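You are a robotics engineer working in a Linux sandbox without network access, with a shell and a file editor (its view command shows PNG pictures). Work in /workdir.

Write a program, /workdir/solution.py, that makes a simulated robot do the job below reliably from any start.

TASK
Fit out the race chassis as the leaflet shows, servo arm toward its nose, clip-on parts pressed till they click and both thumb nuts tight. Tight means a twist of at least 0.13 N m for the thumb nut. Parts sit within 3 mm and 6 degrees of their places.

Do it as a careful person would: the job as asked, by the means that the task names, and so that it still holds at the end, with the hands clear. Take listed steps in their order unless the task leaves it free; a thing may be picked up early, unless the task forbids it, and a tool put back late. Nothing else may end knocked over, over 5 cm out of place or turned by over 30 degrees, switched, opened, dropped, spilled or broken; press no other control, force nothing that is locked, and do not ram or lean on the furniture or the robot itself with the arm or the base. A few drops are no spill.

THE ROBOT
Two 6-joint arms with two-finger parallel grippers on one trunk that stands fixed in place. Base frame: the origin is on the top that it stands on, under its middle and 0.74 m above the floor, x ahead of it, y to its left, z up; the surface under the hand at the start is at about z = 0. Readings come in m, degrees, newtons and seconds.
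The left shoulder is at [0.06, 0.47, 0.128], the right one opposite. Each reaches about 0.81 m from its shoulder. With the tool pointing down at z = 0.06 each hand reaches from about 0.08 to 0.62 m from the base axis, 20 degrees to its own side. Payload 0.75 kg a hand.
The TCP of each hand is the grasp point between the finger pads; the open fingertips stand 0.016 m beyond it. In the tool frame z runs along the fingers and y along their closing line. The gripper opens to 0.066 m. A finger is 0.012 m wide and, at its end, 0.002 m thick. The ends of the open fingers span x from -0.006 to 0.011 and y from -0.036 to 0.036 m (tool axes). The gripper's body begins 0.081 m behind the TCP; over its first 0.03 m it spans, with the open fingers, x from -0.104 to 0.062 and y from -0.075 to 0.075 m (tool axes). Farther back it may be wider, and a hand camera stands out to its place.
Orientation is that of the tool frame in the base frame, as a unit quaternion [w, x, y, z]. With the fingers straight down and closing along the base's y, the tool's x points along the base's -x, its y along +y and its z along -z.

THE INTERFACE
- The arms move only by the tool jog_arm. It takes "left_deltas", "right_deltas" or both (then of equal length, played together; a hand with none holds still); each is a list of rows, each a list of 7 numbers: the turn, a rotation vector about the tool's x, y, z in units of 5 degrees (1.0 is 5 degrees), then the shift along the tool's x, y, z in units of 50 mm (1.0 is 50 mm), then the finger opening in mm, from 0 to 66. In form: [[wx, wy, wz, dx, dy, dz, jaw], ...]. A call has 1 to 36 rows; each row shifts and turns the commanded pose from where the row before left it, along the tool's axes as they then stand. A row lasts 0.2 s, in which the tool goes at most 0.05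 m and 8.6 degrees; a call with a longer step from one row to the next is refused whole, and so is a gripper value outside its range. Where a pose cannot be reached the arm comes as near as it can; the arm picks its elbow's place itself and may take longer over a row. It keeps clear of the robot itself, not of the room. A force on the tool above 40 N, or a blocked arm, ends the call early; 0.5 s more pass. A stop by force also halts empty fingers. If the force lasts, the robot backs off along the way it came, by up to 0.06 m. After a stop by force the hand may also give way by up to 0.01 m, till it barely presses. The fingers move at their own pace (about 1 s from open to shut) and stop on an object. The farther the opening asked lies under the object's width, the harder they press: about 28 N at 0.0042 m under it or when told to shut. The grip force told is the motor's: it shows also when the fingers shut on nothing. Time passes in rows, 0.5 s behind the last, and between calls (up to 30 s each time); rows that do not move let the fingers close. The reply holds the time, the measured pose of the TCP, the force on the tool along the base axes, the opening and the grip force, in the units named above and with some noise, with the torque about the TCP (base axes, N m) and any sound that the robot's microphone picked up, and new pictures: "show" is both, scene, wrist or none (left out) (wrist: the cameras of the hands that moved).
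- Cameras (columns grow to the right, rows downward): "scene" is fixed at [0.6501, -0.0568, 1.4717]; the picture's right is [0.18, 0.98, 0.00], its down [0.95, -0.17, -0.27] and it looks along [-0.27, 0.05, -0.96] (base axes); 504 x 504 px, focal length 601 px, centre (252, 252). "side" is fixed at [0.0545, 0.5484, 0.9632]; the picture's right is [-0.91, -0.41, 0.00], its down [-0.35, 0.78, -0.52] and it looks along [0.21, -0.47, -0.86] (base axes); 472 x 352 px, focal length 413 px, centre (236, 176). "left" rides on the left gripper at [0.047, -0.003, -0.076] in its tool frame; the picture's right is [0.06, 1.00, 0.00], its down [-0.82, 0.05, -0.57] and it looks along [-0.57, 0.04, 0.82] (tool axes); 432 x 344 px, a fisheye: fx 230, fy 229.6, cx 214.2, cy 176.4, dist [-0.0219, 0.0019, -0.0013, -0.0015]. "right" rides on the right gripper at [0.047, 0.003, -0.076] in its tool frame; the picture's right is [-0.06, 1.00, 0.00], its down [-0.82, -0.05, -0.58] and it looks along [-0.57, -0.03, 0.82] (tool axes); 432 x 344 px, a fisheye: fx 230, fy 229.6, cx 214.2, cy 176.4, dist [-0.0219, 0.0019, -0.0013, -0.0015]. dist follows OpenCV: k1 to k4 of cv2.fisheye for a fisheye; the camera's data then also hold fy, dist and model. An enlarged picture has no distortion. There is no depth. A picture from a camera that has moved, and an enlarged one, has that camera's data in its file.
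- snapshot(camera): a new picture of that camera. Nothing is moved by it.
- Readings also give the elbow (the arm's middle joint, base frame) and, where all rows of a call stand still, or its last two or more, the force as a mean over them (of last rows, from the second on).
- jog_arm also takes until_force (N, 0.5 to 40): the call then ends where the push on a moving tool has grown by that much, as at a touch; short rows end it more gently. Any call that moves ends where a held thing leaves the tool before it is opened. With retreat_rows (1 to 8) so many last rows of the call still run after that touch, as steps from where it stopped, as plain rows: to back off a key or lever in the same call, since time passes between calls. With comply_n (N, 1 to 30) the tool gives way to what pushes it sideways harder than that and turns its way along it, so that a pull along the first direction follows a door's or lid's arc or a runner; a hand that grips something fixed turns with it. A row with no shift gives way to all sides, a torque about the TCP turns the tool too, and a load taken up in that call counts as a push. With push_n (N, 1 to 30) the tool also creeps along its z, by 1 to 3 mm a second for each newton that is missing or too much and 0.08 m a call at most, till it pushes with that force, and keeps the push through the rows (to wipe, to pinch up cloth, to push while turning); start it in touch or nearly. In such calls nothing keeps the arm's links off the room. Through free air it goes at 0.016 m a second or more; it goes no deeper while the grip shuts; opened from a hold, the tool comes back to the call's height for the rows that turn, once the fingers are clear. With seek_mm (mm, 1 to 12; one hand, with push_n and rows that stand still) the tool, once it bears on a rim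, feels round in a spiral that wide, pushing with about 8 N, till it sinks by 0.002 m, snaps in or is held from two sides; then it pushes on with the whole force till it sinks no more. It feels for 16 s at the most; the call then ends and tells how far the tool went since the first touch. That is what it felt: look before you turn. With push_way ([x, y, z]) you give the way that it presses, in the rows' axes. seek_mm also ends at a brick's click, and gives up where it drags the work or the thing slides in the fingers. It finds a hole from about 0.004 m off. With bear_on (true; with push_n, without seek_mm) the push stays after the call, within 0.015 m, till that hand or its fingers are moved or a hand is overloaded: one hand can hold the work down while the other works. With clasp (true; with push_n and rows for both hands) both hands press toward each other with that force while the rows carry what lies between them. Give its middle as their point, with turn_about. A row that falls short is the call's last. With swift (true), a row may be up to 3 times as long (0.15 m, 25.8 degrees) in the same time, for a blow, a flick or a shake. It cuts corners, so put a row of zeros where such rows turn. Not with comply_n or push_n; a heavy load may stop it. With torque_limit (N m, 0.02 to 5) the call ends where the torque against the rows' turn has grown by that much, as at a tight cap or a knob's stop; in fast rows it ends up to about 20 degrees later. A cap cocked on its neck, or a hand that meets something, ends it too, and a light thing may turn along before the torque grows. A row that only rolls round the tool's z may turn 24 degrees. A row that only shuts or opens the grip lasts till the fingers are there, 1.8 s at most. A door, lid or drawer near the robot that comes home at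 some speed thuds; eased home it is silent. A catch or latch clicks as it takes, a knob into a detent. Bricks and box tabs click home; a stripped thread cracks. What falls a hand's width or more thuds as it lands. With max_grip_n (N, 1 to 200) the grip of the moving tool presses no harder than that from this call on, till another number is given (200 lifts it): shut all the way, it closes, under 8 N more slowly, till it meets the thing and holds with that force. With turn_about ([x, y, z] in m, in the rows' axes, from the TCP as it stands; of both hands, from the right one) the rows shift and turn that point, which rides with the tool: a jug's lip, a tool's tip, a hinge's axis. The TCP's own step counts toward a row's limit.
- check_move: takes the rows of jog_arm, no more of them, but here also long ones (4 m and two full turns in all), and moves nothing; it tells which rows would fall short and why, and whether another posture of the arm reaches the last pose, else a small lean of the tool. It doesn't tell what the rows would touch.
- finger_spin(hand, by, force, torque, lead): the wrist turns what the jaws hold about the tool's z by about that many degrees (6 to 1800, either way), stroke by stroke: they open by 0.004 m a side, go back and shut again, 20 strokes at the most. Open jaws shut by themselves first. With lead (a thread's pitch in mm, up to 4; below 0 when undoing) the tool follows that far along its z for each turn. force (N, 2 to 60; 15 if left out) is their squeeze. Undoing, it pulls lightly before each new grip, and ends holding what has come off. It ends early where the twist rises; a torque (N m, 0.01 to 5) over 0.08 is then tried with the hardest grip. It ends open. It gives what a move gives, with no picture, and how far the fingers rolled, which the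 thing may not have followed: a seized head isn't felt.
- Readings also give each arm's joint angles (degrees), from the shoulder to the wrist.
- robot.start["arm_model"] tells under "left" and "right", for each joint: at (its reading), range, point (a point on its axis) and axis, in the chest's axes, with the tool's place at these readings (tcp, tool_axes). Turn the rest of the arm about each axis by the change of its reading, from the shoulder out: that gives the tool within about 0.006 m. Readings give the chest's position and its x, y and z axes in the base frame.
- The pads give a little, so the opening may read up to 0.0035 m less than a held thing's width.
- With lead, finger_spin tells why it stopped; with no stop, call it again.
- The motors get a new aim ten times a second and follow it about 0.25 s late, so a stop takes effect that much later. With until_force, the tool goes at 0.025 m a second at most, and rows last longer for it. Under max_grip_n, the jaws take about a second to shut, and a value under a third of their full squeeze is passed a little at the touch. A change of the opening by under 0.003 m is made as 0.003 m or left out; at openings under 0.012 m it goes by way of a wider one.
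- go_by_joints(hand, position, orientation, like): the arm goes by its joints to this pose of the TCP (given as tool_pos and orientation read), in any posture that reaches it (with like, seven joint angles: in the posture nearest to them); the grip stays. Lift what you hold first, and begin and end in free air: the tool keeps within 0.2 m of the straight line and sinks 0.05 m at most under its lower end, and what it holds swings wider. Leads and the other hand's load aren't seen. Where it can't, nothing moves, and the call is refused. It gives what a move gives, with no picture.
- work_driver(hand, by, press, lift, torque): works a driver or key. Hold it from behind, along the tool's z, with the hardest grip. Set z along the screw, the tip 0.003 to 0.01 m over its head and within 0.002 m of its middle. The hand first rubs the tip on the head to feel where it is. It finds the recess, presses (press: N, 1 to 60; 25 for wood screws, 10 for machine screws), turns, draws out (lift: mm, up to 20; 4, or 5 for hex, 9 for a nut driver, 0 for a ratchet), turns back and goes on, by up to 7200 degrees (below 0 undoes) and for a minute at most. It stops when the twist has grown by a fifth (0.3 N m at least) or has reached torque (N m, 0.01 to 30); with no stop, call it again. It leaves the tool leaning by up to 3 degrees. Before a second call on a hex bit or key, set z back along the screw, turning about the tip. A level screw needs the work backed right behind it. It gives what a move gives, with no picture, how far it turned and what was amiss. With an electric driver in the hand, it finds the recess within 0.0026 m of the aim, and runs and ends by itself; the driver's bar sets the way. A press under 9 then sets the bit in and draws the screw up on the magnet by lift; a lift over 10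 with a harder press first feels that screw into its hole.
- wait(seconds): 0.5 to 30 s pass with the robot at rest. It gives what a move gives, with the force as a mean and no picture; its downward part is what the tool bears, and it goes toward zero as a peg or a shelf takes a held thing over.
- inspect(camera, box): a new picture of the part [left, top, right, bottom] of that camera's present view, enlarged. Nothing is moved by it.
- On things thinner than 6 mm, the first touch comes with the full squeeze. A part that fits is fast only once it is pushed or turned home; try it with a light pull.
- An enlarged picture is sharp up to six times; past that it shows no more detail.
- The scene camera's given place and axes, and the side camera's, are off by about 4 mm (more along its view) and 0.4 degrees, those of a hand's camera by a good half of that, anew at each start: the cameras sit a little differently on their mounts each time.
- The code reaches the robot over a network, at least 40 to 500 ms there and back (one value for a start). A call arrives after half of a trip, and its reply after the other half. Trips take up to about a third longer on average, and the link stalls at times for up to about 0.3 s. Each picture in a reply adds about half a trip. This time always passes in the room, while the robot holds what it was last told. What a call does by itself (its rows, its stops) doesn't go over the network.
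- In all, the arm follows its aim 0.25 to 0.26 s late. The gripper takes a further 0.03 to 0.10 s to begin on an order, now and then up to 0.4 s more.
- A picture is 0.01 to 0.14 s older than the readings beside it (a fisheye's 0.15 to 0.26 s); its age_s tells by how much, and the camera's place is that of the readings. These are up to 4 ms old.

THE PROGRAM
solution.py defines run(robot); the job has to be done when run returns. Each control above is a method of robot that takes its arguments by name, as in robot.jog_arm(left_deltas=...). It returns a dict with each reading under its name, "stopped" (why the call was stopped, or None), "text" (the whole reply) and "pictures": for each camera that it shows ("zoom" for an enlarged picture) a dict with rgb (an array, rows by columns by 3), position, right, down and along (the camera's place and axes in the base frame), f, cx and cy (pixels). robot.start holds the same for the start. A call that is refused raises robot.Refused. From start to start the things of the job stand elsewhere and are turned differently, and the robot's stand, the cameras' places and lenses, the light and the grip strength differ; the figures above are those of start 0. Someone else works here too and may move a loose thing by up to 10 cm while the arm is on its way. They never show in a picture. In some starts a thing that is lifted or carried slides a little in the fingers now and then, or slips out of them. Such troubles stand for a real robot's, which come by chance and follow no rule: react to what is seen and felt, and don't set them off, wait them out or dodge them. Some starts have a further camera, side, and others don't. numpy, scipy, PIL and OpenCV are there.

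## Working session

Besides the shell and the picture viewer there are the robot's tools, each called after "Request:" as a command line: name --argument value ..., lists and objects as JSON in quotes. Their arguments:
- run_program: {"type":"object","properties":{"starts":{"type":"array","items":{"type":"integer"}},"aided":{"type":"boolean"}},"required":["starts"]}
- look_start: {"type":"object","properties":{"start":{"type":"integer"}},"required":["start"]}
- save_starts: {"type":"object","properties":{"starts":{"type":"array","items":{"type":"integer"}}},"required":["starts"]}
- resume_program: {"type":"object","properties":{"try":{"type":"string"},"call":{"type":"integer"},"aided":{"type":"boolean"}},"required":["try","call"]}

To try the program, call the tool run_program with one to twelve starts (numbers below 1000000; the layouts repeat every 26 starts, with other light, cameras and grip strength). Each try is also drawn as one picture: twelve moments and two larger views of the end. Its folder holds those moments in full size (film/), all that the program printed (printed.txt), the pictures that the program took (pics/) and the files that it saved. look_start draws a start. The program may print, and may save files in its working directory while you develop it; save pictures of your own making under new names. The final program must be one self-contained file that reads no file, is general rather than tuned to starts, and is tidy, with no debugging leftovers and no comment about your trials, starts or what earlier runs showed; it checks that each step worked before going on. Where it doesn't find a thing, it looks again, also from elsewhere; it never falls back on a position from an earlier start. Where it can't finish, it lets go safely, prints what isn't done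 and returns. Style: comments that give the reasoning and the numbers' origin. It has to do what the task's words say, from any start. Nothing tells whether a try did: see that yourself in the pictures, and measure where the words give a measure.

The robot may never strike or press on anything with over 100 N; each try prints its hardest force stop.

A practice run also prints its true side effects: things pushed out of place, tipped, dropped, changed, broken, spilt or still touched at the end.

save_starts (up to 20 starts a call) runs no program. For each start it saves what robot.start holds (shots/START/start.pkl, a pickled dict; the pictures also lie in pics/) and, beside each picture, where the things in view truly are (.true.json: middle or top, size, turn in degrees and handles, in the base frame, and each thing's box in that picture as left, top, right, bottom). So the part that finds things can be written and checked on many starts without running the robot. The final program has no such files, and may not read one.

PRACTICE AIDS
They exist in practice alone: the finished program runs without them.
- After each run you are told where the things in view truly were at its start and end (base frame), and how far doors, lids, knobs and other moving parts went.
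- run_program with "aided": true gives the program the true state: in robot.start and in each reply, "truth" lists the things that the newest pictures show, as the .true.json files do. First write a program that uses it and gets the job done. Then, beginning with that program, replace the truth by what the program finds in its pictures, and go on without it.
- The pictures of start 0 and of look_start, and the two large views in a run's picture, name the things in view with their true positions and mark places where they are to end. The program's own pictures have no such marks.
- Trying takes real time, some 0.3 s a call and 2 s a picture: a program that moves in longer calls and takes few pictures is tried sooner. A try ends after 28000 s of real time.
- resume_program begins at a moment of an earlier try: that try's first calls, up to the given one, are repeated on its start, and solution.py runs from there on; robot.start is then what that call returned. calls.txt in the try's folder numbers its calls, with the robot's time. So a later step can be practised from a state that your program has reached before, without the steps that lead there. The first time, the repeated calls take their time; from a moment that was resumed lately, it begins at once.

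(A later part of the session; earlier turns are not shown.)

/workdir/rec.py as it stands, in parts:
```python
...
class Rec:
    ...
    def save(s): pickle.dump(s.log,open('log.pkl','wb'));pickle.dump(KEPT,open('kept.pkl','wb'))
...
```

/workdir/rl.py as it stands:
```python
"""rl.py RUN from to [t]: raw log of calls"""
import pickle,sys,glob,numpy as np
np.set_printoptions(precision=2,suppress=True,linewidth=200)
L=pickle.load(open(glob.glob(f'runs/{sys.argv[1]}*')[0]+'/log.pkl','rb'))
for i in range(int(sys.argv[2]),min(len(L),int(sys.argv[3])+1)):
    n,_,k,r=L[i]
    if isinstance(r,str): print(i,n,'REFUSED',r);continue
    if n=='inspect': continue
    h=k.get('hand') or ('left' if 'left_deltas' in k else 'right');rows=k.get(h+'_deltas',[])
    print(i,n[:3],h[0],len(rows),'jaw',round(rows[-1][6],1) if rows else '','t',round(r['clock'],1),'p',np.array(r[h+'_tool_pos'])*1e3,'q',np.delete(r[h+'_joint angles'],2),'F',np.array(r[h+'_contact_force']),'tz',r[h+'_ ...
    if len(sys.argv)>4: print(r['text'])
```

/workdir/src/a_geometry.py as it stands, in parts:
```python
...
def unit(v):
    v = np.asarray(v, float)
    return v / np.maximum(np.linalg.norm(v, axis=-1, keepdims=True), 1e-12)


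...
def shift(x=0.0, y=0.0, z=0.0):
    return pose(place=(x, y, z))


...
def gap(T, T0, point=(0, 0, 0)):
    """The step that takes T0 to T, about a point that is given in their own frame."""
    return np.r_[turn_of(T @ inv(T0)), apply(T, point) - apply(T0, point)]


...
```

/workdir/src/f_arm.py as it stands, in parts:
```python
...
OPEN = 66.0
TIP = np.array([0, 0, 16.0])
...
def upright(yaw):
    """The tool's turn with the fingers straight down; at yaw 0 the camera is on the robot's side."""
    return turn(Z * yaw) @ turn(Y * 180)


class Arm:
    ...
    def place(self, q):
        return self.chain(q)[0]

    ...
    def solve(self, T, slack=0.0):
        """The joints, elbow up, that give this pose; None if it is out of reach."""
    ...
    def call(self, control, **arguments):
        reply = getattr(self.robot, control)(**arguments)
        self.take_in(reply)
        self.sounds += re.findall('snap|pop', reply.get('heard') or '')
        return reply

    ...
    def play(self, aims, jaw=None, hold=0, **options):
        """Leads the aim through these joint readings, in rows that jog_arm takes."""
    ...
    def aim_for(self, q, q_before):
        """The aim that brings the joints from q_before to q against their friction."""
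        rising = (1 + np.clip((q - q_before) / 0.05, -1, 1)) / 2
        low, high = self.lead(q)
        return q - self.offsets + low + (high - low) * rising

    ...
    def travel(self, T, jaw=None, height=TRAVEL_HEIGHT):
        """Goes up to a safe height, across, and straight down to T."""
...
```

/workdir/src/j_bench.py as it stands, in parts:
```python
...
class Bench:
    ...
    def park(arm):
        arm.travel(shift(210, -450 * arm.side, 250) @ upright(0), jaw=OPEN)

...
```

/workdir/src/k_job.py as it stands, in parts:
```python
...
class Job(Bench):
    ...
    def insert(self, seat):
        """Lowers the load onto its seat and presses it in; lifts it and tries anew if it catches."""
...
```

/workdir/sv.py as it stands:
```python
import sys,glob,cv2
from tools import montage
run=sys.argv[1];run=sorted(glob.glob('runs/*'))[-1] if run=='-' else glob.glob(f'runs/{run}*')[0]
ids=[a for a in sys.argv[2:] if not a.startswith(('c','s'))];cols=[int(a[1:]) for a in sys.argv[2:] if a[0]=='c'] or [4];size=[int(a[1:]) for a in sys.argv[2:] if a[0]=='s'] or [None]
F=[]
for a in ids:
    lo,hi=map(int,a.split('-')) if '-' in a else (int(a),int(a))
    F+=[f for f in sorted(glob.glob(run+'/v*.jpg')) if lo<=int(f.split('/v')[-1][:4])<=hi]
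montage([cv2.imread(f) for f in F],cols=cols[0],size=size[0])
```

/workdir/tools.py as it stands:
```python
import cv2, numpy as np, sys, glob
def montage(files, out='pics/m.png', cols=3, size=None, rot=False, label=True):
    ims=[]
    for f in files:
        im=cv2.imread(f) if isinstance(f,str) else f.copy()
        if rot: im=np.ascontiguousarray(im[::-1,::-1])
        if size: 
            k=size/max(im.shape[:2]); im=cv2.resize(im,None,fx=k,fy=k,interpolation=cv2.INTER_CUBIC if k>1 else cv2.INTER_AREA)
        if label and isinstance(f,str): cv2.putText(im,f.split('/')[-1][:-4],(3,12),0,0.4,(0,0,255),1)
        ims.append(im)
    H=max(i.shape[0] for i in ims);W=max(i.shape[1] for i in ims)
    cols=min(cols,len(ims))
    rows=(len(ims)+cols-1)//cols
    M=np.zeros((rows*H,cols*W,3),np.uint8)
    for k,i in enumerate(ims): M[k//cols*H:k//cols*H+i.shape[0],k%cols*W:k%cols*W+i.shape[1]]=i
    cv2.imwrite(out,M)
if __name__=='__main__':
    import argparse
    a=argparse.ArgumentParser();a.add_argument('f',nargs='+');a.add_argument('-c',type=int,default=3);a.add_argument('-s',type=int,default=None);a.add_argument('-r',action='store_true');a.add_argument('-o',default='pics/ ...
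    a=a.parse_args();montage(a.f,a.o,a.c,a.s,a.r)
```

```bash
cd /workdir && cat src/e_spotting.py src/d_vision.py
```

```text
# ----------------------------------------------------------------------------
# Spotting parts by their colours
# ----------------------------------------------------------------------------

# Middle hue, its range either way, and least saturation; the boards' wood has hue 30 to 45.
HUES = {'red': (0, 13, 0.5), 'yellow': (55, 10, 0.6), 'green': (140, 35, 0.36),
        'blue': (222, 20, 0.4), 'purple': (278, 28, 0.3)}


def colour_masks(picture, grain):
    """Where the picture (grain mm a pixel) shows each of the kit's colours."""
    def disk(mm):
        return cv2.getStructuringElement(cv2.MORPH_ELLIPSE, (2 * round(mm / grain / 2) + 1,) * 2)

    smooth = cv2.GaussianBlur(picture.rgb.astype(np.float32), (0, 0), 0.8)
    hue, saturation, value = cv2.split(cv2.cvtColor(smooth, cv2.COLOR_RGB2HSV))
    # Grain gives very dark pixels any hue, so a colour also needs 14 grey levels of chroma.
    masks = {name: (np.abs(wrap(hue - middle)) < reach) & (saturation > least) & (saturation * value > 14)
             for name, (middle, reach, least) in HUES.items()}
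    masks = {name: cv2.morphologyEx(np.uint8(mask), cv2.MORPH_CLOSE, disk(4)) for name, mask in masks.items()}
    # What is grey or black stands out by its edges from the ground, which is smooth and wide.
    rough = np.hypot(*picture.slopes(1.2)).max(2) > 16 + 0.06 * value
    rough = cv2.morphologyEx(np.uint8(rough), cv2.MORPH_CLOSE, disk(3))
    count, labels, stats, _ = cv2.connectedComponentsWithStats(1 - rough, connectivity=4)
    bright = np.bincount(labels.ravel(), value.ravel(), count) / np.maximum(stats[:, 4], 1) > 0.5 * np.median(value)
    ground = (stats[:, 4] * grain ** 2 > 500) & bright & (np.arange(count) > 0)
    coloured = cv2.dilate(sum(masks[name] for name in ('red', 'yellow', 'green', 'blue')), disk(4))
    masks['grey'] = np.uint8(~ground[labels] & (coloured == 0))
    return {name: cv2.morphologyEx(mask, cv2.MORPH_OPEN, disk({'grey': 13, 'yellow': 7}.get(name, 2.5)))
            for name, mask in masks.items()}


class Spot:
    """A patch of one colour: its middle, and the area (mm2) within its outline."""

    def __init__(self, colour, place, area, whole, picture):
        self.colour, self.place, self.area, self.whole, self.picture = colour, place, area, whole, picture


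def spots_in(picture, hidden, height):
    """The coloured patches in a picture; hidden marks the pixels that don't count."""
    grain = length(picture.on_level(np.divide(picture.size, 2), height) - picture.frame[:3, 3]) / picture.f
    clear = cv2.erode(np.uint8(~hidden), np.ones((5, 5)), borderValue=0)
    spots = []
    for colour, mask in colour_masks(picture, grain).items():
        for outline in cv2.findContours(mask * ~hidden, cv2.RETR_EXTERNAL, cv2.CHAIN_APPROX_NONE)[0]:
            x, y = outline[:, 0].T
            hull = picture.on_level(cv2.convexHull(outline)[:, 0], height)
            moments = cv2.moments(hull[:, :2].astype(np.float32))
            if moments['m00'] > 60:
                place = np.array([moments['m10'], moments['m01'], height * moments['m00']]) / moments['m00']
                spots.append(Spot(colour, place, moments['m00'], clear[y, x].all(), picture))
    return spots


def silhouette(picture, things, grow=0):
    """The pixels that these things cover; each is a shape with its pose."""
    mask = np.zeros(picture.size[::-1], np.uint8)
    for shape, T in things:
        for solid in shape.solids:
            corners = apply(T, solid.corners + solid.rounding * np.sign(solid.corners - solid.corners.mean(0)))
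            if apply(inv(picture.frame), corners)[:, 2].max() > 10:
                cv2.fillConvexPoly(mask, cv2.convexHull(picture.project(corners).round().astype(np.int32)), 1)
    return cv2.dilate(mask, np.ones((2 * grow + 1,) * 2)) > 0


def lying(part, attitudes, point, step):
    """The poses in which a part, in any of these attitudes and headings, lies under a point."""
    poses = []
    for attitude in attitudes:
        # Upright or overturned, a part repeats itself within a turn.
        span = 360 / part.repeats if abs(attitude[2, 2]) > 0.999 else 360
        count = math.ceil(math.radians(span) * part.shape.radius / step)
        poses += [resting(part, turn(Z * span * k / count) @ attitude, point[:2]) for k in range(count)]
    return poses


def weight_of(seen):
    """The edges found beyond what chance would give. Parts seldom lie upside down."""
    return seen.count * (seen.support - 0.3) * (1 + 0.2 * min(0.0, seen.T[2, 2]))


def refit(part, T, pictures, others):
    stride = max(1, round(part.shape.radius / 30))
    return fit(part.shape, T, pictures, 18, (10, 10, 10, 5, 5, 5), others, stride)


def lettering(T, pictures):
    """How much redder the battery's label is at its maker's name than diagonally opposite."""
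    name = grid(np.arange(-33, 13), np.arange(10, 15), [24.8])
    redness = 0.0
    for picture, sign in itertools.product(pictures, (1, -1)):
        rgb = sample(picture.rgb, picture.project(apply(T, name * (sign, sign, 1)))[None]).mean((0, 1))
        redness += sign * (rgb[0] - rgb[1])
    return redness


def which_way(part, T, pictures, others):
    """A box has the same outline when it is turned round or over; only its marks tell.

    Returns the best fit, and whether another way round fits nearly as well.
    """
    fits = [refit(part, T @ twin, pictures, others) for twin in part.twins]
    if part.name == 'battery':
        # Its terminals are too faint to tell its ends apart.
        fits = [f for f in fits if f.T[2, 2] < 0.5 or lettering(f.T, pictures) > 0] or fits
    best, *rest = sorted(fits, key=weight_of, reverse=True)
    return best, any(weight_of(f) > 0.88 * weight_of(best) for f in rest)


def recognise(part, pictures, point, reach, others, levels, stages):
    """Fits of a part that lies within reach of a point, in these stages of its attitudes."""
    shape, fits = part.shape, []
    coarse, stride = 0.55 + shape.radius / 70, max(2, round(shape.radius / 12))
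    shifts = grid(steps(reach, 1.6 * coarse), steps(reach, 1.6 * coarse), levels)
    for attitudes, step in part.attitudes[stages]:
        poses = lying(part, attitudes, point, step * coarse)
        found = search(shape, poses, shifts, pictures, coarse, others, stride)
        fits += [refit(part, T, pictures, others) for _, T in found]
        if max(fits, key=weight_of).support > part.clear + 0.15:
            break
    return fits
# ----------------------------------------------------------------------------
# Fitting shapes to pictures
# ----------------------------------------------------------------------------

class Picture:
    """An enlarged picture, and the pose of its camera in some working frame."""

    def __init__(self, data, frame):
        self.rgb, self.f, self.frame = data['rgb'], data['f'], frame
        self.centre = np.array([data['cx'], data['cy']]) - 0.5
        self.size = self.rgb.shape[1::-1]
        self._slopes, self._nearness = {}, {}

    def project(self, points):
        local = apply(inv(self.frame), points)
        return local[..., :2] / np.maximum(local[..., 2:], 1.0) * self.f + self.centre

    def ray(self, pixel):
        pixel = np.asarray(pixel, float)
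        local = np.concatenate([(pixel - self.centre) / self.f, np.ones_like(pixel[..., :1])], -1)
        return unit(local) @ self.frame[:3, :3].T

    def holds(self, pixels, margin=3):
        return ((pixels >= margin) & (pixels < np.subtract(self.size, margin + 1))).all(-1)

    def overhead(self, middle, size, grain):
        """The picture as if its camera looked straight down: size mm round a point, grain mm a pixel."""
        eye, count = self.frame[:3, 3], int(size / grain)
        centre = count / 2 + (eye - middle)[:2] * (1, -1) / grain
        plan = Picture({'rgb': np.empty((count, count, 3)), 'f': (eye[2] - middle[2]) / grain,
                        'cx': centre[0], 'cy': centre[1]}, shift(*eye) @ turn(X * 180))
        pixels = self.project(eye + 100 * plan.ray(np.stack(np.meshgrid(range(count), range(count)), -1)))
        plan.rgb = sample(self.rgb, np.clip(pixels, 0, np.subtract(self.size, 1)))
        return plan

    def on_level(self, pixels, height):
        """The points at this height that the pixels show."""
        eye, ray = self.frame[:3, 3], self.ray(pixels)
        return eye + ray * (height - eye[2]) / np.minimum(ray[..., 2:], -0.05)

    def slopes(self, blur):
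        """Colour slopes to the right and downward, in grey levels for a whole step."""
        if blur not in self._slopes:
            smooth = cv2.GaussianBlur(self.rgb.astype(np.float32), (0, 0), blur)
            gain = math.hypot(blur, 0.8) * math.sqrt(2 * math.pi) / 8
            self._slopes[blur] = [cv2.Sobel(smooth, cv2.CV_32F, dx, 1 - dx, scale=gain)
                                  for dx in (1, 0)]
        return self._slopes[blur]

    def nearness(self, kind, scale):
        """For 16 ways of leaving a face of this kind: how near each pixel is to such an edge.

        The maps are shrunk by scale, and an edge counts for about three of their pixels.
        """
        if (kind, scale) not in self._nearness:
            small = cv2.resize(self.rgb.astype(np.float32), None, None, 1 / scale, 1 / scale, cv2.INTER_AREA)
            right, down = (cv2.Sobel(small, cv2.CV_32F, dx, 1 - dx, scale=0.25) for dx in (1, 0))
            maps = []
            for a in np.arange(16) * np.pi / 8:
                nx, ny = math.cos(a), math.sin(a)
                rise, skew = right * nx + down * ny, right * ny - down * nx
                size = np.maximum((rise ** 2).mean(2) - 3 * (skew ** 2).mean(2), 0)
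                size *= np.where(rise @ LEAVING[kind] < 0, 0.03, 1)
                strength = size / (size + 22 ** 2)
                spread = [cv2.dilate(strength, np.ones((n, n))) * w for n, w in [(1, 1), (3, 0.85), (5, 0.5)]]
                maps.append(np.pad(np.max(spread, 0), 1))
            self._nearness[kind, scale] = np.array(maps)
        return self._nearness[kind, scale]


def sample(image, pixels):
    pixels = pixels.astype(np.float32)
    return cv2.remap(image, pixels[..., 0], pixels[..., 1], cv2.INTER_LINEAR)


def visible_edges(shape, T, picture, others=(), stride=1):
    """Indices of the edge samples that the picture should show; others: (shape, pose) in the way."""
    eye = apply(inv(T), picture.frame[:3, 3])
    which = np.arange(0, len(shape.point), stride)
    place, _, _, faces = shape.edge_points(eye, which)
    keep = faces & picture.holds(picture.project(apply(T, place)))
    which, place = which[keep], place[keep]
    keep = ~shape.hides(eye, place + unit(eye - place) * 0.3)
    for other, at in others:
        to_other = inv(at) @ T
        keep[keep] = ~other.hides(apply(to_other, eye), apply(to_other, place[keep]), grow=0.6)
    return which[keep]


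def project_edges(shape, T, picture, which):
    """Each sample's pixel, its outward normal there, whether it is on an outline, and its rates.

    Rates: pixels across the edge for each degree of turn about the middle and each mm of shift.
    """
    place, across, outline, _ = shape.edge_points(apply(inv(T), picture.frame[:3, 3]), which)
    place, across = apply(T, place), across @ T[:3, :3].T
    pixel = picture.project(place)
    along = unit(picture.project(place + 0.1 * shape.along[which] @ T[:3, :3].T) - pixel)
    normal = along[:, ::-1] * (1, -1)
    outward = ((picture.project(place + 0.1 * across) - pixel) * normal).sum(1)
    push = across * (np.abs(outward) / 0.1)[:, None]
    rates = np.c_[np.cross(place - apply(T, shape.middle), push) * math.radians(1), push]
    return pixel, normal * np.where(outward < 0, -1, 1)[:, None], outline, rates


class Edges:
    """The edges that a picture shows within reach (pixels) of a shape's edge samples."""

    def __init__(self, shape, T, picture, which, reach, drift=(0, 0)):
        self.pixel, self.normal, self.outline, self.rates = project_edges(shape, T, picture, which)
        self.pixel += drift
        self.share = shape.share[which]

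        blur = 0.8 if reach < 7 else 1.4 if reach < 16 else 2.2
        step = blur / 0.8 * 0.75
        offsets = np.arange(-math.ceil(reach / step) - 1, math.ceil(reach / step) + 2) * step
        line = self.pixel[:, None] + offsets[:, None] * self.normal[:, None]
        right, down = (sample(s, line) for s in picture.slopes(blur))
        nx, ny = self.normal[:, 0, None, None], self.normal[:, 1, None, None]
        rise, skew = right * nx + down * ny, right * ny - down * nx
        # Steps that run more than 30 degrees off the edge's own way belong to something else.
        size = np.sqrt(np.maximum((rise ** 2).mean(2) - 3 * (skew ** 2).mean(2), 0))
        wanted = np.array([LEAVING[c] for c in shape.colour[which]])
        wanted *= (self.outline | shape.is_mark[which])[:, None]
        size *= np.where((rise * wanted[:, None]).sum(2) < 0, 0.25, 1)
        before, size, after = size[:, :-2], size[:, 1:-1], size[:, 2:]
        peak = (size > before) & (size >= after) & picture.holds(line[:, 1:-1], 2)
        bend = np.minimum(before + after - 2 * size, -1e-6)
        self.offset = offsets[1:-1] + np.clip((before - after) / (2 * bend), -1, 1) * step
        # Grain stays under 5 grey levels; from about 30 on a step is surely an edge.
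        self.strength = peak * size ** 2 / (size ** 2 + 18 ** 2) * (size > 4)
        self.strength *= np.sqrt(size / np.maximum(size.max(1, keepdims=True), 1))

    def match(self, moved, spread):
        """Each sample's likely offset and its weight, were the samples moved so far."""
        near = self.strength * np.exp(-0.5 * ((self.offset - moved[:, None]) / spread) ** 2)
        total = near.sum(1)
        return (near * self.offset).sum(1) / (total + 1e-9), self.share * total / (total + 0.1)


class Fit:
    """A pose, how well the edges pin it down, and the share of so many samples that found an edge."""

    def __init__(self, T, information, support, count):
        self.T, self.information, self.support, self.count = T, information, support, count


def fit(shape, T, pictures, reach, doubt, others=(), stride=1, least=2.5):
    """Moves a shape from T onto the edges in the pictures, looking ever less far (reach, pixels).

    doubt: how far off T may be (3 turns, 3 shifts). Views from different postures disagree
    by up to 1.5 mm, so each of several pictures may also drift sideways by itself.
    """
    prior, unknowns = T, 6 + 2 * len(pictures)
    drift_doubt = [(0.5 if len(pictures) > 1 else 1e-3) * p.f / length(apply(T, shape.middle) - p.frame[:3, 3])
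                   for p in pictures]
    stiffness = np.diag(np.r_[doubt, np.repeat(drift_doubt, 2)] ** -2.0)
    drifts = np.zeros((len(pictures), 2))
    while True:
        sets = []
        for k, picture in enumerate(pictures):
            which = visible_edges(shape, T, picture, others, stride)
            if len(which):
                edges = Edges(shape, T, picture, which, reach, drifts[k])
                sets.append((edges, np.c_[edges.rates, np.kron(np.eye(len(pictures))[k], edges.normal)]))
        if not sets:
            return Fit(T, np.zeros((6, 6)), 0.0, 0)
        away, step = np.r_[gap(T, prior, shape.middle), drifts.ravel()], np.zeros(unknowns)
        for spread in np.geomspace(reach / 2, max(reach / 4.5, 0.7), 8):
            information, pull = np.zeros((unknowns, unknowns)), np.zeros(unknowns)
            for edges, rates in sets:
                offset, weight = edges.match(rates @ step, spread)
                # Neighbouring samples err alike, so each counts as if it were 3 spreads off.
                weighted = rates.T * weight * stride / (3 * spread) ** 2
                information += weighted @ rates
                pull += weighted @ offset
            step = np.linalg.solve(information + stiffness, pull - stiffness @ away)
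        T = nudge(T, step[:6], apply(T, shape.middle))
        drifts += step[6:].reshape(-1, 2)
        if reach <= least:
            count = sum(edges.share.sum() for edges, _ in sets)
            found = sum(edges.match(rates @ step, 0.8)[1].sum() for edges, rates in sets)
            return Fit(T, information[:6, :6], found / count, count * stride)
        reach = max(least, reach * 0.6)


def search(shape, poses, shifts, pictures, coarse, others=(), stride=2, keep=4):
    """Tries every pose with every shift; returns the best few that differ, with their scores.

    coarse: the size of a pixel (mm) at which the pictures are compared.
    """
    found = []
    for T in poses:
        total, count = np.zeros(len(shifts)), 1e-9
        for picture in pictures:
            which = visible_edges(shape, T, picture, others, stride)
            if len(which) < 5:
                continue
            pixel, normal, outline, _ = project_edges(shape, T, picture, which)
            middle = apply(T, shape.middle)
            local = apply(inv(picture.frame), middle)
            scale = max(1, round(2 * coarse * picture.f / local[2]) / 2)
            # A shift moves the outline as a whole and makes it grow or shrink.
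            grown = local[2] / apply(inv(picture.frame), middle + shifts)[:, 2]
            at = picture.project(middle + shifts) + (pixel - picture.project(middle))[:, None] * grown[:, None]
            at = ((at + 0.5) / scale + 1).astype(int)
            way = np.round(np.arctan2(normal[:, 1], normal[:, 0]) * 8 / np.pi).astype(int) % 16
            kinds = np.where(outline | shape.is_mark[which], shape.colour[which], 'any')
            for kind in set(kinds):
                maps, those = picture.nearness(kind, scale), kinds == kind
                x, y = (np.clip(at[those, :, k], 0, maps.shape[2 - k] - 1) for k in (0, 1))
                total += shape.share[which[those]] @ maps[way[those, None], y, x]
            count += shape.share[which].sum()
        found.append((total.max() / count, shift(*shifts[total.argmax()]) @ T))
    best = []
    for score, T in sorted(found, key=lambda f: -f[0]):
        if len(best) < keep and all(shape.apart(T, U) > 3 * coarse for _, U in best):
            best.append((score, T))
    return best


def grid(*ranges):
    return np.array(list(itertools.product(*ranges)), float)


def steps(reach, step):
    return np.arange(-math.floor(reach / step), math.floor(reach / step) + 1) * step


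def slide(shape, T, picture, point, reach):
    """T, swung about the camera by up to reach pixels, so that its edges best meet the picture's."""
    which = visible_edges(shape, T, picture, stride=3)
    if not len(which):
        return T
    pixel, normal, outline, _ = project_edges(shape, T, picture, which)
    shifts = grid(steps(reach, 3), steps(reach, 3))
    right, down = (sample(s, pixel[:, None] + shifts) for s in picture.slopes(2.2))
    nx, ny = normal[:, 0, None, None], normal[:, 1, None, None]
    rise, skew = right * nx + down * ny, right * ny - down * nx
    size = np.maximum((rise ** 2).mean(2) - 3 * (skew ** 2).mean(2), 0)
    wanted = np.array([LEAVING[c] for c in shape.colour[which]]) * (outline | shape.is_mark[which])[:, None]
    size *= (rise * wanted[:, None]).sum(2) >= 0
    best = shifts[(shape.share[which] @ (size / (size + 30 ** 2))).argmax()]
    eye = picture.frame[:3, 3]
    a, b = unit(point - eye), picture.ray(picture.project(point) + best)
    return nudge(T, np.r_[unit(np.cross(a, b)) * angle(a, b), 0, 0, 0], eye)
```

```bash
cd /workdir && python rl.py 030_start28 132 140 | cut -c1-200; echo; python rl.py 030_start30 369 378 | cut -c1-200; echo;  python rl.py 030_start31 955 980 | cut -c1-200; echo; python rl.py 030_start28 483 488 | cut -c1-200; grep -h SLID runs/030*/printed.txt | cut -c1-100; python sv.py 030_start30 371 388 392 c3 s400
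```

```text
133 jog r 30 jaw 66.0 t 382.7 p [ 184.9 -280.4  131. ] q [ 67.6 -26.7 135.7 -13.8  65.5  72. ] F [-2.9 -7.  -2.6] tz -0.08 w 66.0 0.1  
135 jog r 26 jaw 66.0 t 388.8 p [ 241.4 -316.8  134.9] q [ 26.3 -25.5 134.8  18.4  65.  -71.7] F [-4.3 -1.5 -1.3] tz -0.04 w 66.0 0.1  
137 jog r 3 jaw 66.0 t 393.2 p [ 240.6 -318.1  173.4] q [ 26.1 -27.8 128.9  17.4  73.1 -69.4] F [ 0.7  1.8 -5.7] tz -0.1 w 66.0 0.1  
138 jog r 20 jaw 66.0 t 397.9 p [  84.7 -467.2  248.2] q [-23.5 -66.4 127.6   3.9 116.  -22.9] F [ 2.   0.3 -3.8] tz -0.08 w 66.0 0.0  
139 go_ r 0 jaw  t 398.8 p [  84.5 -466.5  248.4] q [-22.  -66.5 127.5   3.9 116.  -21.4] F [-0.2  0.1 -2. ] tz 0.03 w 66.0 0.1  
140 jog r 15 jaw 66.0 t 402.4 p [ 209.3 -446.2  252.3] q [  6.5 -39.1 118.8   2.  100.6   8.6] F [-5.7 -0.1 -4.8] tz -0.02 w 66.0 0.0  

369 jog r 10 jaw 66.0 t 909.0 p [ 241.6 -378.3  171.3] q [ 11.2 -31.8 131.6  16.2  78.3  12.5] F [ 0.8 -0.3  4.9] tz 0.02 w 66.1 0.1  
370 jog r 10 jaw 66.0 t 912.0 p [ 242.  -380.8   72.5] q [ 11.1 -23.6 146.2  18.4  56.3   6. ] F [-0.6  0.6  4.6] tz 0.09 w 66.1 0.1  
372 jog r 5 jaw 50.0 t 915.1 p [ 242.6 -376.8   54.6] q [ 12.6 -20.9 148.3  19.2  50.8   5.7] F [ 0.2 -0.7  6. ] tz 0.09 w 50.0 0.1  
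373 jog r 7 jaw 50.0 t 917.5 p [ 243.4 -372.7   36.3] q [ 14.  -17.4 149.9  20.4  45.5   4.9] F [ 1.2 -1.3  6.4] tz 0.04 w 50.0 0.0  
374 jog r 3 jaw 50.0 t 919.1 p [ 242.9 -373.    34.3] q [ 14.4 -17.  150.   20.2  45.    5.3] F [ 0.1 -1.8  5.7] tz 0.08 w 50.0 0.1  
375 jog r 3 jaw 50.0 t 920.7 p [ 241.1 -372.7   33.5] q [ 14.2 -17.  150.3  20.7  45.    5. ] F [ 9.1  2.3 -2.2] tz 0.06 w 50.0 0.0  
376 jog r 3 jaw 50.0 t 922.3 p [ 242.6 -372.8   34.5] q [ 14.3 -17.1 150.1  20.3  45.1   5.3] F [ 1.9 -1.2 -5.5] tz 0.0 w 50.0 0.1  
377 jog r 2 jaw 50.0 t 923.7 p [ 243.4 -372.6   34.9] q [ 14.2 -17.1 150.   20.5  45.1   4.7] F [2.  0.5 0.3] tz 0.08 w 50.0 0.0  
378 jog r 3 jaw 0.0 t 930.1 p [ 243.3 -373.6   34.9] q [ 14.1 -17.2 150.   20.3  45.1   5.1] F [ 1.4 -0.2  4.8] tz -0.05 w 40.0 24.9  

956 jog l 3 jaw 27.0 t 2104.3 p [434.8  39.1  79.5] q [ 49.   51.9  35.6   0.   92.9 146.1] F [-14.9  17.3  -3.7] tz 0.01 w 27.5 0.0  
957 jog l 3 jaw 27.0 t 2105.7 p [434.6  39.5  79.5] q [ 49.   51.6  36.1   0.   92.6 146.2] F [ 13.3 -14.3   0.9] tz 0.03 w 27.5 0.0  
958 jog l 2 jaw 27.0 t 2106.8 p [434.4  40.   77.5] q [ 49.   51.6  36.5   0.   92.3 145.8] F [-7.8  7.3 -4.7] tz 0.0 w 27.5 0.0  
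959 jog l 3 jaw 0.0 t 2108.3 p [434.2  39.8  77.7] q [ 49.   51.6  36.5   0.1  92.4 145.8] F [-3.4  2.3  0.1] tz -0.01 w 17.5 28.1  
960 jog l 36 jaw 0.0 t 2113.6 p [434.1  40.1  77.5] q [ 49.   51.7  36.3  -0.1  92.7 -11.8] F [ 0.4  0.4 -0.7] tz -0.11 w 17.5 27.2  stopped in row 21 (left hand): the torque grew by the amount
961 jog l 2 jaw 0.0 t 2114.7 p [434.1  40.1  77.5] q [ 49.   51.7  36.3  -0.1  92.7 -11.5] F [-0.2  0.4 -0.6] tz -0.05 w 17.5 27.8  
962 jog l 3 jaw 27.0 t 2116.2 p [434.   40.1  77.5] q [ 49.   51.7  36.3  -0.1  92.7 -11.1] F [-0.2  1.1 -0.1] tz -0.02 w 27.5 0.1  
963 jog l 6 jaw 27.0 t 2118.1 p [433.8  40.4  94.5] q [ 49.   49.5  37.4  -0.1  92.3 -10.2] F [-4.   4.3 -6.1] tz 0.02 w 27.5 0.0  
964 go_ l 0 jaw  t 2119.1 p [434.6  40.1  97.7] q [ 49.   49.5  36.7  -0.1  92.6 -10.3] F [-10.9  12.8  -4.6] tz 0.01 w 27.5 0.0  
965 jog l 36 jaw 27.0 t 2127.2 p [435.3  39.9  97.4] q [ 48.9  49.5  36.7  -0.1  92.4 145.7] F [-8.6  9.7 -5.2] tz 0.03 w 27.5 0.2  
967 jog l 3 jaw 27.0 t 2129.0 p [435.3  39.4  89. ] q [ 49.   52.   33.6  -0.1  94.6 146.2] F [-14.   16.5  -3.5] tz 0.04 w 27.5 0.0  
968 jog l 3 jaw 27.0 t 2130.3 p [435.1  38.5  89. ] q [ 48.9  52.6  32.4   0.1  95.4 146. ] F [ 4.4 -4.9  4. ] tz -0.01 w 27.5 0.1  
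969 jog l 3 jaw 27.0 t 2131.6 p [435.2  38.8  88.4] q [ 48.9  52.6  32.6   0.1  95.3 145.9] F [ 5.6 -7.6 -2.2] tz 0.0 w 27.5 0.1  
970 jog l 3 jaw 27.0 t 2133.0 p [434.7  39.5  91.3] q [ 48.9  51.7  33.6   0.1  94.9 146.2] F [ 10.2 -11.2   1.1] tz 0.06 w 27.5 0.0  
971 jog l 6 jaw 27.0 t 2134.9 p [435.4  38.2  86. ] q [ 49.   51.7  34.7   0.1  93.4 146.1] F [-15.8  17.4  -3.5] tz 0.06 w 27.5 0.0  
972 jog l 3 jaw 27.0 t 2136.2 p [435.4  38.3  80.9] q [ 49.   52.1  34.9   0.   93.2 146.4] F [-0.2 -0.9  2.8] tz 0.01 w 27.5 0.0  
973 jog l 3 jaw 27.0 t 2137.5 p [434.3  39.8  80.8] q [ 49.   51.5  36.2   0.   92.7 145.9] F [ 8.  -9.4 -1.2] tz 0.03 w 27.5 0.1  
974 jog l 3 jaw 27.0 t 2138.9 p [435.5  38.5  79. ] q [ 49.   52.5  34.7   0.   93.4 146.1] F [-12.1  14.   -3.1] tz 0.01 w 27.5 0.0  
975 jog l 3 jaw 27.0 t 2140.2 p [435.8  38.3  81. ] q [ 49.   52.5  34.3   0.   93.6 146.2] F [-3.2  3.5 -4.4] tz 0.01 w 27.5 0.0  
976 jog l 2 jaw 27.0 t 2141.3 p [436.9  36.7  86.4] q [ 49.   52.5  33.3   0.1  93.9 145.8] F [-12.8  14.7  -5.2] tz 0.0 w 27.5 0.1  
977 jog l 3 jaw 0.0 t 2143.0 p [436.2  36.   86.5] q [ 49.   52.5  33.2   0.1  94.  145.8] F [-5.   5.7 -2.4] tz 0.0 w 0.0 21.7  
978 jog l 2 jaw 0.0 t 2144.2 p [437.4  34.6  92.3] q [ 49.   52.5  32.1   0.1  94.5 145.5] F [-7.3  8.2 -2.2] tz 0.03 w 0.0 21.7  
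979 jog l 3 jaw 8.0 t 2146.2 p [437.5  34.5  92.6] q [ 49.   52.5  32.    0.1  94.6 145.5] F [-8.1 10.3 -2.9] tz -0.03 w 8.1 0.1  
980 jog l 7 jaw 8.0 t 2148.3 p [438.7  33.4 123.6] q [ 49.   48.   34.7   0.1  92.2 145.5] F [ 17.9 -19.    4.8] tz 0.02 w 8.1 0.1  

483 jog l 3 jaw 0.0 t 1064.8 p [152.3 207.9  15.7] q [  52.8   -3.5  146.6   50.    33.6 -106.6] F [-0.4  0.9 -0.1] tz -0.06 w 30.6 6.1  
484 jog l 7 jaw 0.0 t 1066.8 p [152.7 207.9  44.9] q [ 52.8  -9.2 144.4  42.   39.2 -96.7] F [-0.4  0.  -7.4] tz 0.18 w 30.6 6.4  
486 jog l 8 jaw 0.0 t 1069.6 p [154.8 207.5 166.8] q [ 52.6 -23.4 129.8  28.3  63.  -75. ] F [ 0.3 -2.5 -5.3] tz 0.12 w 30.6 6.6  
487 jog l 19 jaw 0.0 t 1074.3 p [141.9 183.2 166.9] q [ 92.1   5.7 103.8 -27.9  99.2 -44. ] F [0.8 0.5 0.1] tz 0.0 w 10.2 0.1 thud stopped in row 18 (left hand): the held thing left the tool;
488 jog l 2 jaw 0.0 t 1075.3 p [141.8 183.1 166.9] q [ 92.1   5.7 103.8 -27.9  99.2 -44. ] F [ 0.7  0.5 -0.4] tz -0.01 w 0.0 13.0  
[373] in hand 0.76 [ 1.21 -3.98  0.21 -0.14 -0.25  1.1 ] SLID 36.8
[614] in hand 0.79 [-0.81  0.01 -0.   -0.07 -0.07 -0.1 ] SLID 12.9
[676] in hand 0.37 [-1.69  0.05  0.06 -0.16 -0.64  0.43] SLID 17.5
[839] in hand 0.54 [ 0.6   3.93 -0.05  0.03  0.01 -2.25] SLID 17.7
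[1158] in hand 0.78 [ 0.28 -0.06 -0.09 -0.08  0.02  3.54] SLID 1.8
[721] in hand 0.78 [-0.84  0.06  0.02  0.06 -0.11 -0.16] SLID 12.9
[313] in hand 0.7 [ 0.59 -0.    0.34 -0.04 -0.24  0.12] SLID 37.3
[337] in hand 0.69 [ 0.37  0.7   9.74  0.08  1.25 -0.22] SLID 14.8
[521] in hand 0.75 [-0.82  0.12  0.04 -0.13 -0.04  0.01] SLID 13.0
[690] in hand 0.31 [ 2.35 25.52 -1.68  1.43  0.16 -2.3 ] SLID 17.8
[695] in hand 0.57 [  8.21 -25.3   -8.99  -1.35   0.25   2.51] SLID 17.8
[530] in hand 0.8 [-0.81 -0.16 -0.16  0.11 -0.02  0.27] SLID 12.9
[567] in hand 0.62 [-0.26 -8.29  0.19 -0.81  0.06 -0.4 ] SLID 17.7
[384] in hand 0.69 [ 0.02  0.69 -0.31 -0.13 -0.06  4.03] SLID 37.1
[584] in hand 0.8 [-0.79  0.13 -0.24 -0.2  -0.08  0.68] SLID 12.9
[764] in hand 0.63 [-0.74  2.4  -0.33  1.19  0.32 -0.15] SLID 17.5
[1526] in hand 0.81 [-1.12  0.26  0.3  -0.19  0.07  2.9 ] SLID 1.8
[2275] in hand 0.76 [ 0.83  1.67  0.23 -0.1  -0.34  5.83] SLID 1.8
[2287] in hand 0.5 [ 1.18  3.24  0.22  0.88  0.3  -6.33] SLID 2.4
[2290] in hand 0.76 [-0.22 -3.53 -0.23 -0.93 -0.41  6.23] SLID 1.8
```

View /workdir/pics/m.png

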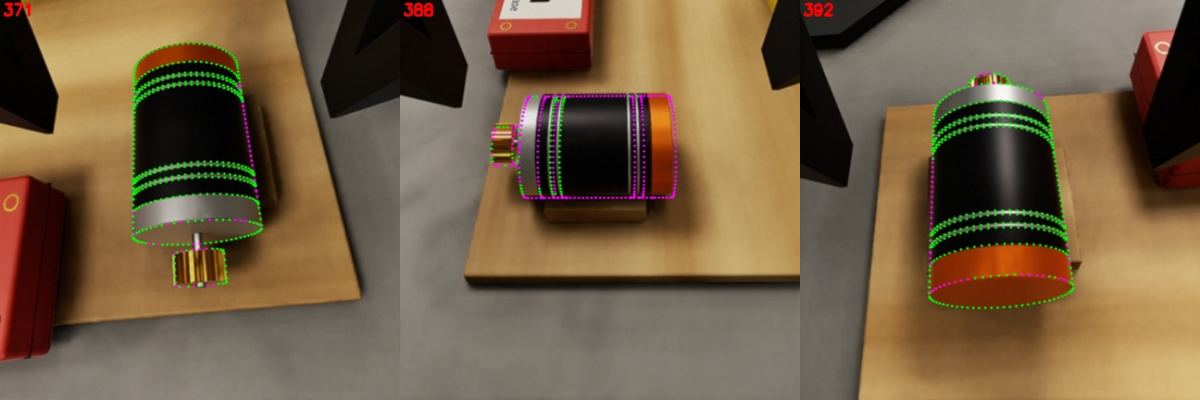

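```bash
cd /workdir && cat build.py rec.py mkresume.py ed.py src/a_geometry.py
```

```text
"""build.py [extras..] -> solution.py ; without extras the DEBUG lines are stripped (the final program)."""
import sys,glob
def build(extra=None):
    s='\n\n\n'.join(open(f).read().strip('\n') for f in sorted(glob.glob('/workdir/src/*.py')))+'\n'
    if not extra: s=''.join(l for l in s.splitlines(True) if '# DEBUG' not in l).replace('\n\n\n    #','\n\n    #')
    for f in extra or []: s+='\n\n'+open(f).read()
    open('/workdir/solution.py','w').write(s)
if __name__=='__main__': build(sys.argv[1:])
import pickle,traceback,time
np.set_printoptions(precision=2,suppress=True,linewidth=200)
class Rec:
    def __init__(s,robot): s.r=robot;s.start=robot.start;s.Refused=robot.Refused;s.log=[('start',robot.start)];s.tag='';s.truth={};s.base=0;s.first=robot.start
    def __getattr__(s,n):
        def f(**k):
            try: r=getattr(s.r,n)(**k)
            except s.Refused as e: s.log.append((n,s.tag,k,str(e)));raise
            s.log.append((n,s.tag,k,r));return r
        return f
    def save(s): pickle.dump(s.log,open('log.pkl','wb'));pickle.dump(KEPT,open('kept.pkl','wb'))
def draw(p,shape,T,others,text,k=1.0):
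    im=cv2.resize(p.rgb[...,::-1],None,fx=k,fy=k,interpolation=cv2.INTER_CUBIC)
    w=visible_edges(shape,T,p,others) if shape else []
    if len(w):
        e=Edges(shape,T,p,w,2.5);_,wt=e.match(np.zeros(len(w)),0.8);wt=wt/e.share
        for u,g in zip(e.pixel,wt):
            cv2.circle(im,tuple(int(v) for v in np.round(((u+.5)*k-.5)*16)),12,(0,255,0) if g>.5 else (255,0,255),-1,cv2.LINE_AA,4)
    im=np.ascontiguousarray(im[::-1,::-1]);cv2.putText(im,text,(3,16),0,0.55,(0,0,255),2)
    return im
def _note(self,*w): print(f'[{len(self.R.log)-1}]',*[round(float(x),2) if isinstance(x,float) else x for x in w])
def _show(self,pictures,shape,T,others=(),tag=''):
    for i,p in enumerate(pictures):
        n=len(self.R.log)-len(pictures)+i
        cv2.imwrite(f'v{n:04d}{tag}.jpg',draw(p,shape,T,others,f'{n}'))
Job.note=_note;Job.show=_show
KEPT=[]
def _plain(x):
    if isinstance(x,Picture): return dict(rgb=x.rgb,f=x.f,cx=x.centre[0]+.5,cy=x.centre[1]+.5,frame=x.frame)
    if isinstance(x,(list,tuple)): return [_plain(v) for v in x]
    return x
def _keep(self,*a): KEPT.append([len(self.R.log)-1]+_plain(a))
Job.keep=_keep
def run(robot):
    R=Rec(robot);J=Job(R);J.R=R;t0=time.process_time()
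    try: J.do()
    finally: R.save()
    print('cpu',round(time.process_time()-t0),'calls',len(R.log))
"""mkresume.py RUN CALL [test.py]: solution.py that takes up the Job state of RUN after CALL, and runs test(J) (default: the rest of the job)."""
import sys,pickle,base64,zlib,io,contextlib,numpy as np,os
from replay import replay
import build
run,call=sys.argv[1],int(sys.argv[2]);cache=f'/workdir/states/{run}_{call}.pkl';os.makedirs('/workdir/states',exist_ok=True)
if not os.path.exists(cache):
    box={}
    def patch(G,F):
        init=G['Job'].__init__
        def new(s,r): init(s,r);box['J']=s;box['start']=r.start
        G['Job'].__init__=new;G['Job'].show=G['Job'].keep=lambda *a,**k:None
    with contextlib.redirect_stdout(io.StringIO()): G=replay(run,patch,stop=call)
    J=box['J'];st={k:v for k,v in box['start'].items() if k!='pictures'}
    st['pictures']={n:{**p,'rgb':np.zeros_like(p['rgb'])} for n,p in box['start']['pictures'].items()}
    S=dict(start=st,chassis=J.chassis,active=J.active.name,boards=[(G['BOARDS'].index(b),T) for b,T in J.boards],
      arms=[{k:getattr(a,k) for k in 'offsets mount trim aim jaw in_step'.split()} for a in J.arms],
      parts=[dict(T=p.T,seat=p.seat,last_seen=p.last_seen,seen_by=[a.name for a in p.seen_by]) for p in J.parts],
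      load=J.load and (J.load.arm.name,J.parts.index(J.load.part),J.load.T,J.load.width,J.load.expected))
    pickle.dump(S,open(cache,'wb'))
blob=base64.b64encode(zlib.compress(open(cache,'rb').read())).decode()
open('/tmp/res.py','w').write(f'STATE={blob!r}\n'+'''
def test(J):
    J.get_ready=lambda:None
    J.do()
def run(robot):
    import base64,zlib
    S=pickle.loads(zlib.decompress(base64.b64decode(STATE)))
    R=Rec(robot);now=robot.start;R.start=S['start'];J=Job(R);J.R=R;t0=time.process_time()
    arms={a.name:a for a in J.arms}
    for a,s in zip(J.arms,S['arms']): a.__dict__.update(s)
    rep=now if 'left_joint angles' in now else R.wait(seconds=0.5)
    for a in J.arms: a.take_in(rep)
    J.chassis,J.active,J.boards=S['chassis'],arms[S['active']],[(BOARDS[k],T) for k,T in S['boards']]
    for p,s in zip(J.parts,S['parts']): p.__dict__.update(s);p.seen_by={arms[n] for n in s['seen_by']}
    if S['load']:
        n,k,T,w,e=S['load'];J.load=Load(arms[n],J.parts[k],T,w,False);J.load.expected=e
    try: test(J)
    finally: R.save()
    print('cpu',round(time.process_time()-t0),'calls',len(R.log))
''')
os.chdir('/workdir');build.build(['rec.py','/tmp/res.py']+sys.argv[3:])
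def sub(p,pairs):
    s=open(p).read()
    for a,b in pairs:
        if isinstance(a,tuple):
            assert s.count(a[0])==1,(p,a[0],s.count(a[0]))
            i=s.index(a[0]);j=s.index(a[1],i) if a[1] else len(s);s=s[:i]+b+s[j:]
        else:
            assert s.count(a)==1,(p,a,s.count(a));s=s.replace(a,b)
    open(p,'w').write(s)
import collections
import contextlib
import functools
import itertools
import math
import re

import cv2
import numpy as np
from scipy.spatial.transform import Rotation

# ----------------------------------------------------------------------------
# Poses: 4 x 4 matrices. Lengths are in mm and angles in degrees throughout.
# ----------------------------------------------------------------------------

X, Y, Z = np.eye(3)


def unit(v):
    v = np.asarray(v, float)
    return v / np.maximum(np.linalg.norm(v, axis=-1, keepdims=True), 1e-12)


def pose(rotation=None, place=(0, 0, 0)):
    T = np.eye(4)
    if rotation is not None:
        T[:3, :3] = rotation
    T[:3, 3] = place
    return T


def shift(x=0.0, y=0.0, z=0.0):
    return pose(place=(x, y, z))


def turn(vector):
    """The pose that turns about this vector by its length."""
    return pose(cv2.Rodrigues(np.radians(np.asarray(vector, float)))[0])


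def turn_of(T):
    return Rotation.from_matrix(T[:3, :3]).as_rotvec(degrees=True)


def inv(T):
    return pose(T[:3, :3].T, -T[:3, :3].T @ T[:3, 3])


def apply(T, points):
    return np.asarray(points, float) @ T[:3, :3].T + T[:3, 3]


def nudge(T, step, about):
    """T, turned by step[:3] about a point and shifted by step[3:], both in outer axes."""
    return shift(*(about + step[3:])) @ turn(step[:3]) @ shift(*-about) @ T


def gap(T, T0, point=(0, 0, 0)):
    """The step that takes T0 to T, about a point that is given in their own frame."""
    return np.r_[turn_of(T @ inv(T0)), apply(T, point) - apply(T0, point)]


def angle(a, b):
    return math.degrees(math.acos(np.clip(unit(a) @ unit(b), -1, 1)))


def wrap(degrees, period=360):
    return (degrees + period / 2) % period - period / 2


def length(v):
    return float(np.linalg.norm(v))
```

```bash
cd /workdir && cat > x8.py <<'EOF'
def run(robot):
    R=Rec(robot);J=Job(R);J.R=R;a=J.arms[0];rng=np.random.default_rng(0)
    J.park(J.arms[1])
    def gbj(aim):
        T=a.place(aim);x,y,z,w=Rotation.from_matrix(T[:3,:3]).as_quat()
        a.call('go_by_joints',hand=a.name,position=(T[:3,3]/1000).tolist(),orientation=[float(v) for v in (w,x,y,z)],like=np.insert(aim,2,0).tolist())
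        a.aim=aim.copy()
    for elbow in (37,46,60,90):
        for r in np.arange(620,200,-1.0):
            T0=shift(*(a.shoulder[:2]+r*unit([1,-1.15])),150)@upright(-49)
            q=a.solve(T0)
            if q is not None and q[2]>elbow: break
        a.travel(T0,OPEN)
        for mode in ('rows','gbj','gbj+wait'):
            a.trim[:]=0;E=[];S=[];t0=a.reply['clock']
            for k in range(10):
                T=shift(*rng.uniform(-3,3,2),3*(-1)**k)@T0;q=a.solve(T,slack=10);q0=a.joints;aim=a.aim_for(q,q0)
                if mode=='rows': a.play([aim+(0,0,0,0,0,1.2),aim],hold=1)
                else:
                    gbj(aim)
                    if mode!='gbj': a.call('wait',seconds=0.6)
                e=gap(a.tool,T,TIP);E.append(e[3:]);S.append((a.joints-q)*np.sign(q-q0))
            E=np.array(E);S=np.array(S)
            print(elbow,round(r),mode,'rms',np.sqrt((E**2).mean(0)),'std up',E[::2].std(0),'down',E[1::2].std(0),'joint over',S.mean(0),'std',S.std(0),'t',round((a.reply['clock']-t0)/10,2))
        print(a.reply['text'][:100])
    R.save()
EOF
python build.py rec.py x8.py
```

```text
(no output)
```

Request:
run_program --starts '[27]' --aided true

```text
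start 27: the program ran to its end; ended at 213 s after 174 calls; force stops 0; side effects: none; picture: runs/031_start27/film.png
truly, at the start (base frame, m): steering servo middle [0.234, 0.149, 0.028], turned -90.0 degrees; radio receiver middle [0.423, 0.197, 0.014], turned 147.0 degrees; speed controller middle [0.388, 0.136, 0.017], turned 63.0 degrees; brushless motor middle [0.247, -0.488, 0.024], turned -98.0 degrees; race battery middle [0.232, -0.395, 0.019], turned -28.0 degrees; battery brace middle [0.455, -0.508, 0.014], turned -98.0 degrees; buggy wing middle [0.433, -0.43, 0.02], turned -98.0 degrees; servo arm middle [0.306, 0.17, 0.013], turned 108.0 degrees; receiver cover middle [0.248, 0.282, 0.015], turned 85.0 degrees; cooling fan middle [0.305, 0.261, 0.012], turned 77.0 degrees; heat sink middle [0.307, -0.399, 0.022], turned -112.0 degrees; thumb nut middle [0.485, 0.132, 0.009], turned -94.0 degrees; thumb nut middle [0.349, 0.271, 0.013], turned 179.0 degrees; wing clamp middle [0.436, 0.28, 0.011], turned 131.0 degrees; race chassis middle [0.325, -0.115, 0.052], turned -90.0 degrees; radio parts board middle [0.339, 0.192, 0.003], turned -90.0 degrees
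truly, at the end (base frame, m): steering servo middle [0.234, 0.149, 0.028], turned -90.0 degrees; radio receiver middle [0.423, 0.197, 0.014], turned 147.0 degrees; speed controller middle [0.388, 0.136, 0.017], turned 63.0 degrees; brushless motor middle [0.247, -0.488, 0.024], turned -98.0 degrees; race battery middle [0.232, -0.395, 0.019], turned -28.0 degrees; battery brace middle [0.455, -0.508, 0.014], turned -98.0 degrees; buggy wing middle [0.433, -0.43, 0.02], turned -98.0 degrees; servo arm middle [0.306, 0.17, 0.013], turned 108.0 degrees; receiver cover middle [0.248, 0.282, 0.015], turned 85.0 degrees; cooling fan middle [0.305, 0.261, 0.012], turned 77.0 degrees; heat sink middle [0.307, -0.399, 0.022], turned -112.0 degrees; thumb nut middle [0.485, 0.132, 0.009], turned -94.0 degrees; thumb nut middle [0.349, 0.271, 0.013], turned 179.0 degrees; wing clamp middle [0.436, 0.28, 0.011], turned 131.0 degrees; radio parts board middle [0.339, 0.192, 0.003], turned -90.0 degrees; sensor plug middle [0.235, 0.385, 0.006], turned 90.0 degrees
37 547 rows rms [0.88 0.75 2.14] std up [0.76 0.41 0.7 ] down [0.51 0.46 1.82] joint over [-0.    0.17 -0.09  0.04 -0.01  0.07] std [0.06 0.32 0.65 0.11 0.36 0.27] t 1.33
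37 547 gbj rms [0.52 0.78 1.99] std up [0.49 1.   2.52] down [0.42 0.41 0.86] joint over [-0.04  0.05 -0.18  0.03 -0.04 -0.08] std [0.04 0.18 0.41 0.05 0.28 0.1 ] t 0.97
37 547 gbj+wait rms [0.7  0.94 2.38] std up [0.56 0.66 1.62] down [0.54 0.8  2.75] joint over [ 0.01  0.31  0.06  0.02  0.03 -0.05] std [0.05 0.15 0.32 0.08 0.25 0.11] t 2.33
clock: 58.1
left_tool_pos: [0.418, 0.0539, 0.1444]
left_orientation: [0.0, 0.415, 0.91, 0.001]
left_
46 534 rows rms [0.7  0.75 2.21] std up [0.79 0.45 2.  ] down [0.48 0.91 2.33] joint over [ 0.06  0.19 -0.07  0.08 -0.06  0.08] std [0.08 0.27 0.42 0.08 0.26 0.23] t 1.32
46 534 gbj rms [0.69 0.42 1.57] std up [0.18 0.24 1.23] down [0.87 0.38 1.78] joint over [-0.04  0.05 -0.15 -0.01 -0.06 -0.03] std [0.05 0.15 0.28 0.05 0.25 0.1 ] t 0.99
46 534 gbj+wait rms [0.56 0.25 2.14] std up [0.36 0.24 0.82] down [0.57 0.13 1.7 ] joint over [ 0.04  0.13 -0.17  0.07 -0.08 -0.02] std [0.04 0.19 0.28 0.11 0.22 0.09] t 2.3
clock: 109.2
left_tool_pos: [0.4124, 0.0643, 0.1493]
left_orientation: [0.003, 0.414, 0.91, 0.0]
lef
60 505 rows rms [1.09 0.75 2.74] std up [1.19 0.79 2.12] down [0.62 0.51 2.93] joint over [ 0.05  0.25 -0.15  0.09 -0.07  0.19] std [0.12 0.19 0.29 0.06 0.21 0.23] t 1.3
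60 505 gbj rms [0.63 0.59 1.65] std up [0.52 0.58 1.44] down [0.34 0.37 1.49] joint over [-0.02  0.03 -0.11  0.02  0.    0.02] std [0.06 0.07 0.25 0.06 0.22 0.11] t 0.97
60 505 gbj+wait rms [0.33 0.39 1.85] std up [0.26 0.14 1.72] down [0.18 0.35 1.61] joint over [ 0.01  0.13 -0.06  0.05 -0.06 -0.03] std [0.04 0.13 0.24 0.08 0.23 0.1 ] t 2.3
clock: 160.7
left_tool_pos: [0.3937, 0.0914, 0.1449]
left_orientation: [-0.001, 0.416, 0.91, 0.002]

90 412 rows rms [0.75 0.6  1.27] std up [0.72 0.76 1.04] down [0.74 0.15 1.1 ] joint over [-0.01  0.05 -0.12  0.05  0.02 -0.02] std [0.06 0.12 0.19 0.04 0.19 0.23] t 1.33
90 412 gbj rms [0.47 0.53 1.04] std up [0.39 0.6  1.23] down [0.32 0.3  0.71] joint over [-0.02  0.09 -0.08  0.03 -0.01 -0.04] std [0.05 0.11 0.08 0.04 0.14 0.13] t 0.98
90 412 gbj+wait rms [0.52 0.41 1.18] std up [0.3  0.27 1.02] down [0.31 0.22 1.17] joint over [-0.03  0.11 -0.04  0.03  0.02 -0.12] std [0.05 0.1  0.18 0.11 0.23 0.18] t 2.28
clock: 212.9
left_tool_pos: [0.3304, 0.1623, 0.1464]
left_orientation: [-0.001, 0.414, 0.91, 0.0]
le
```

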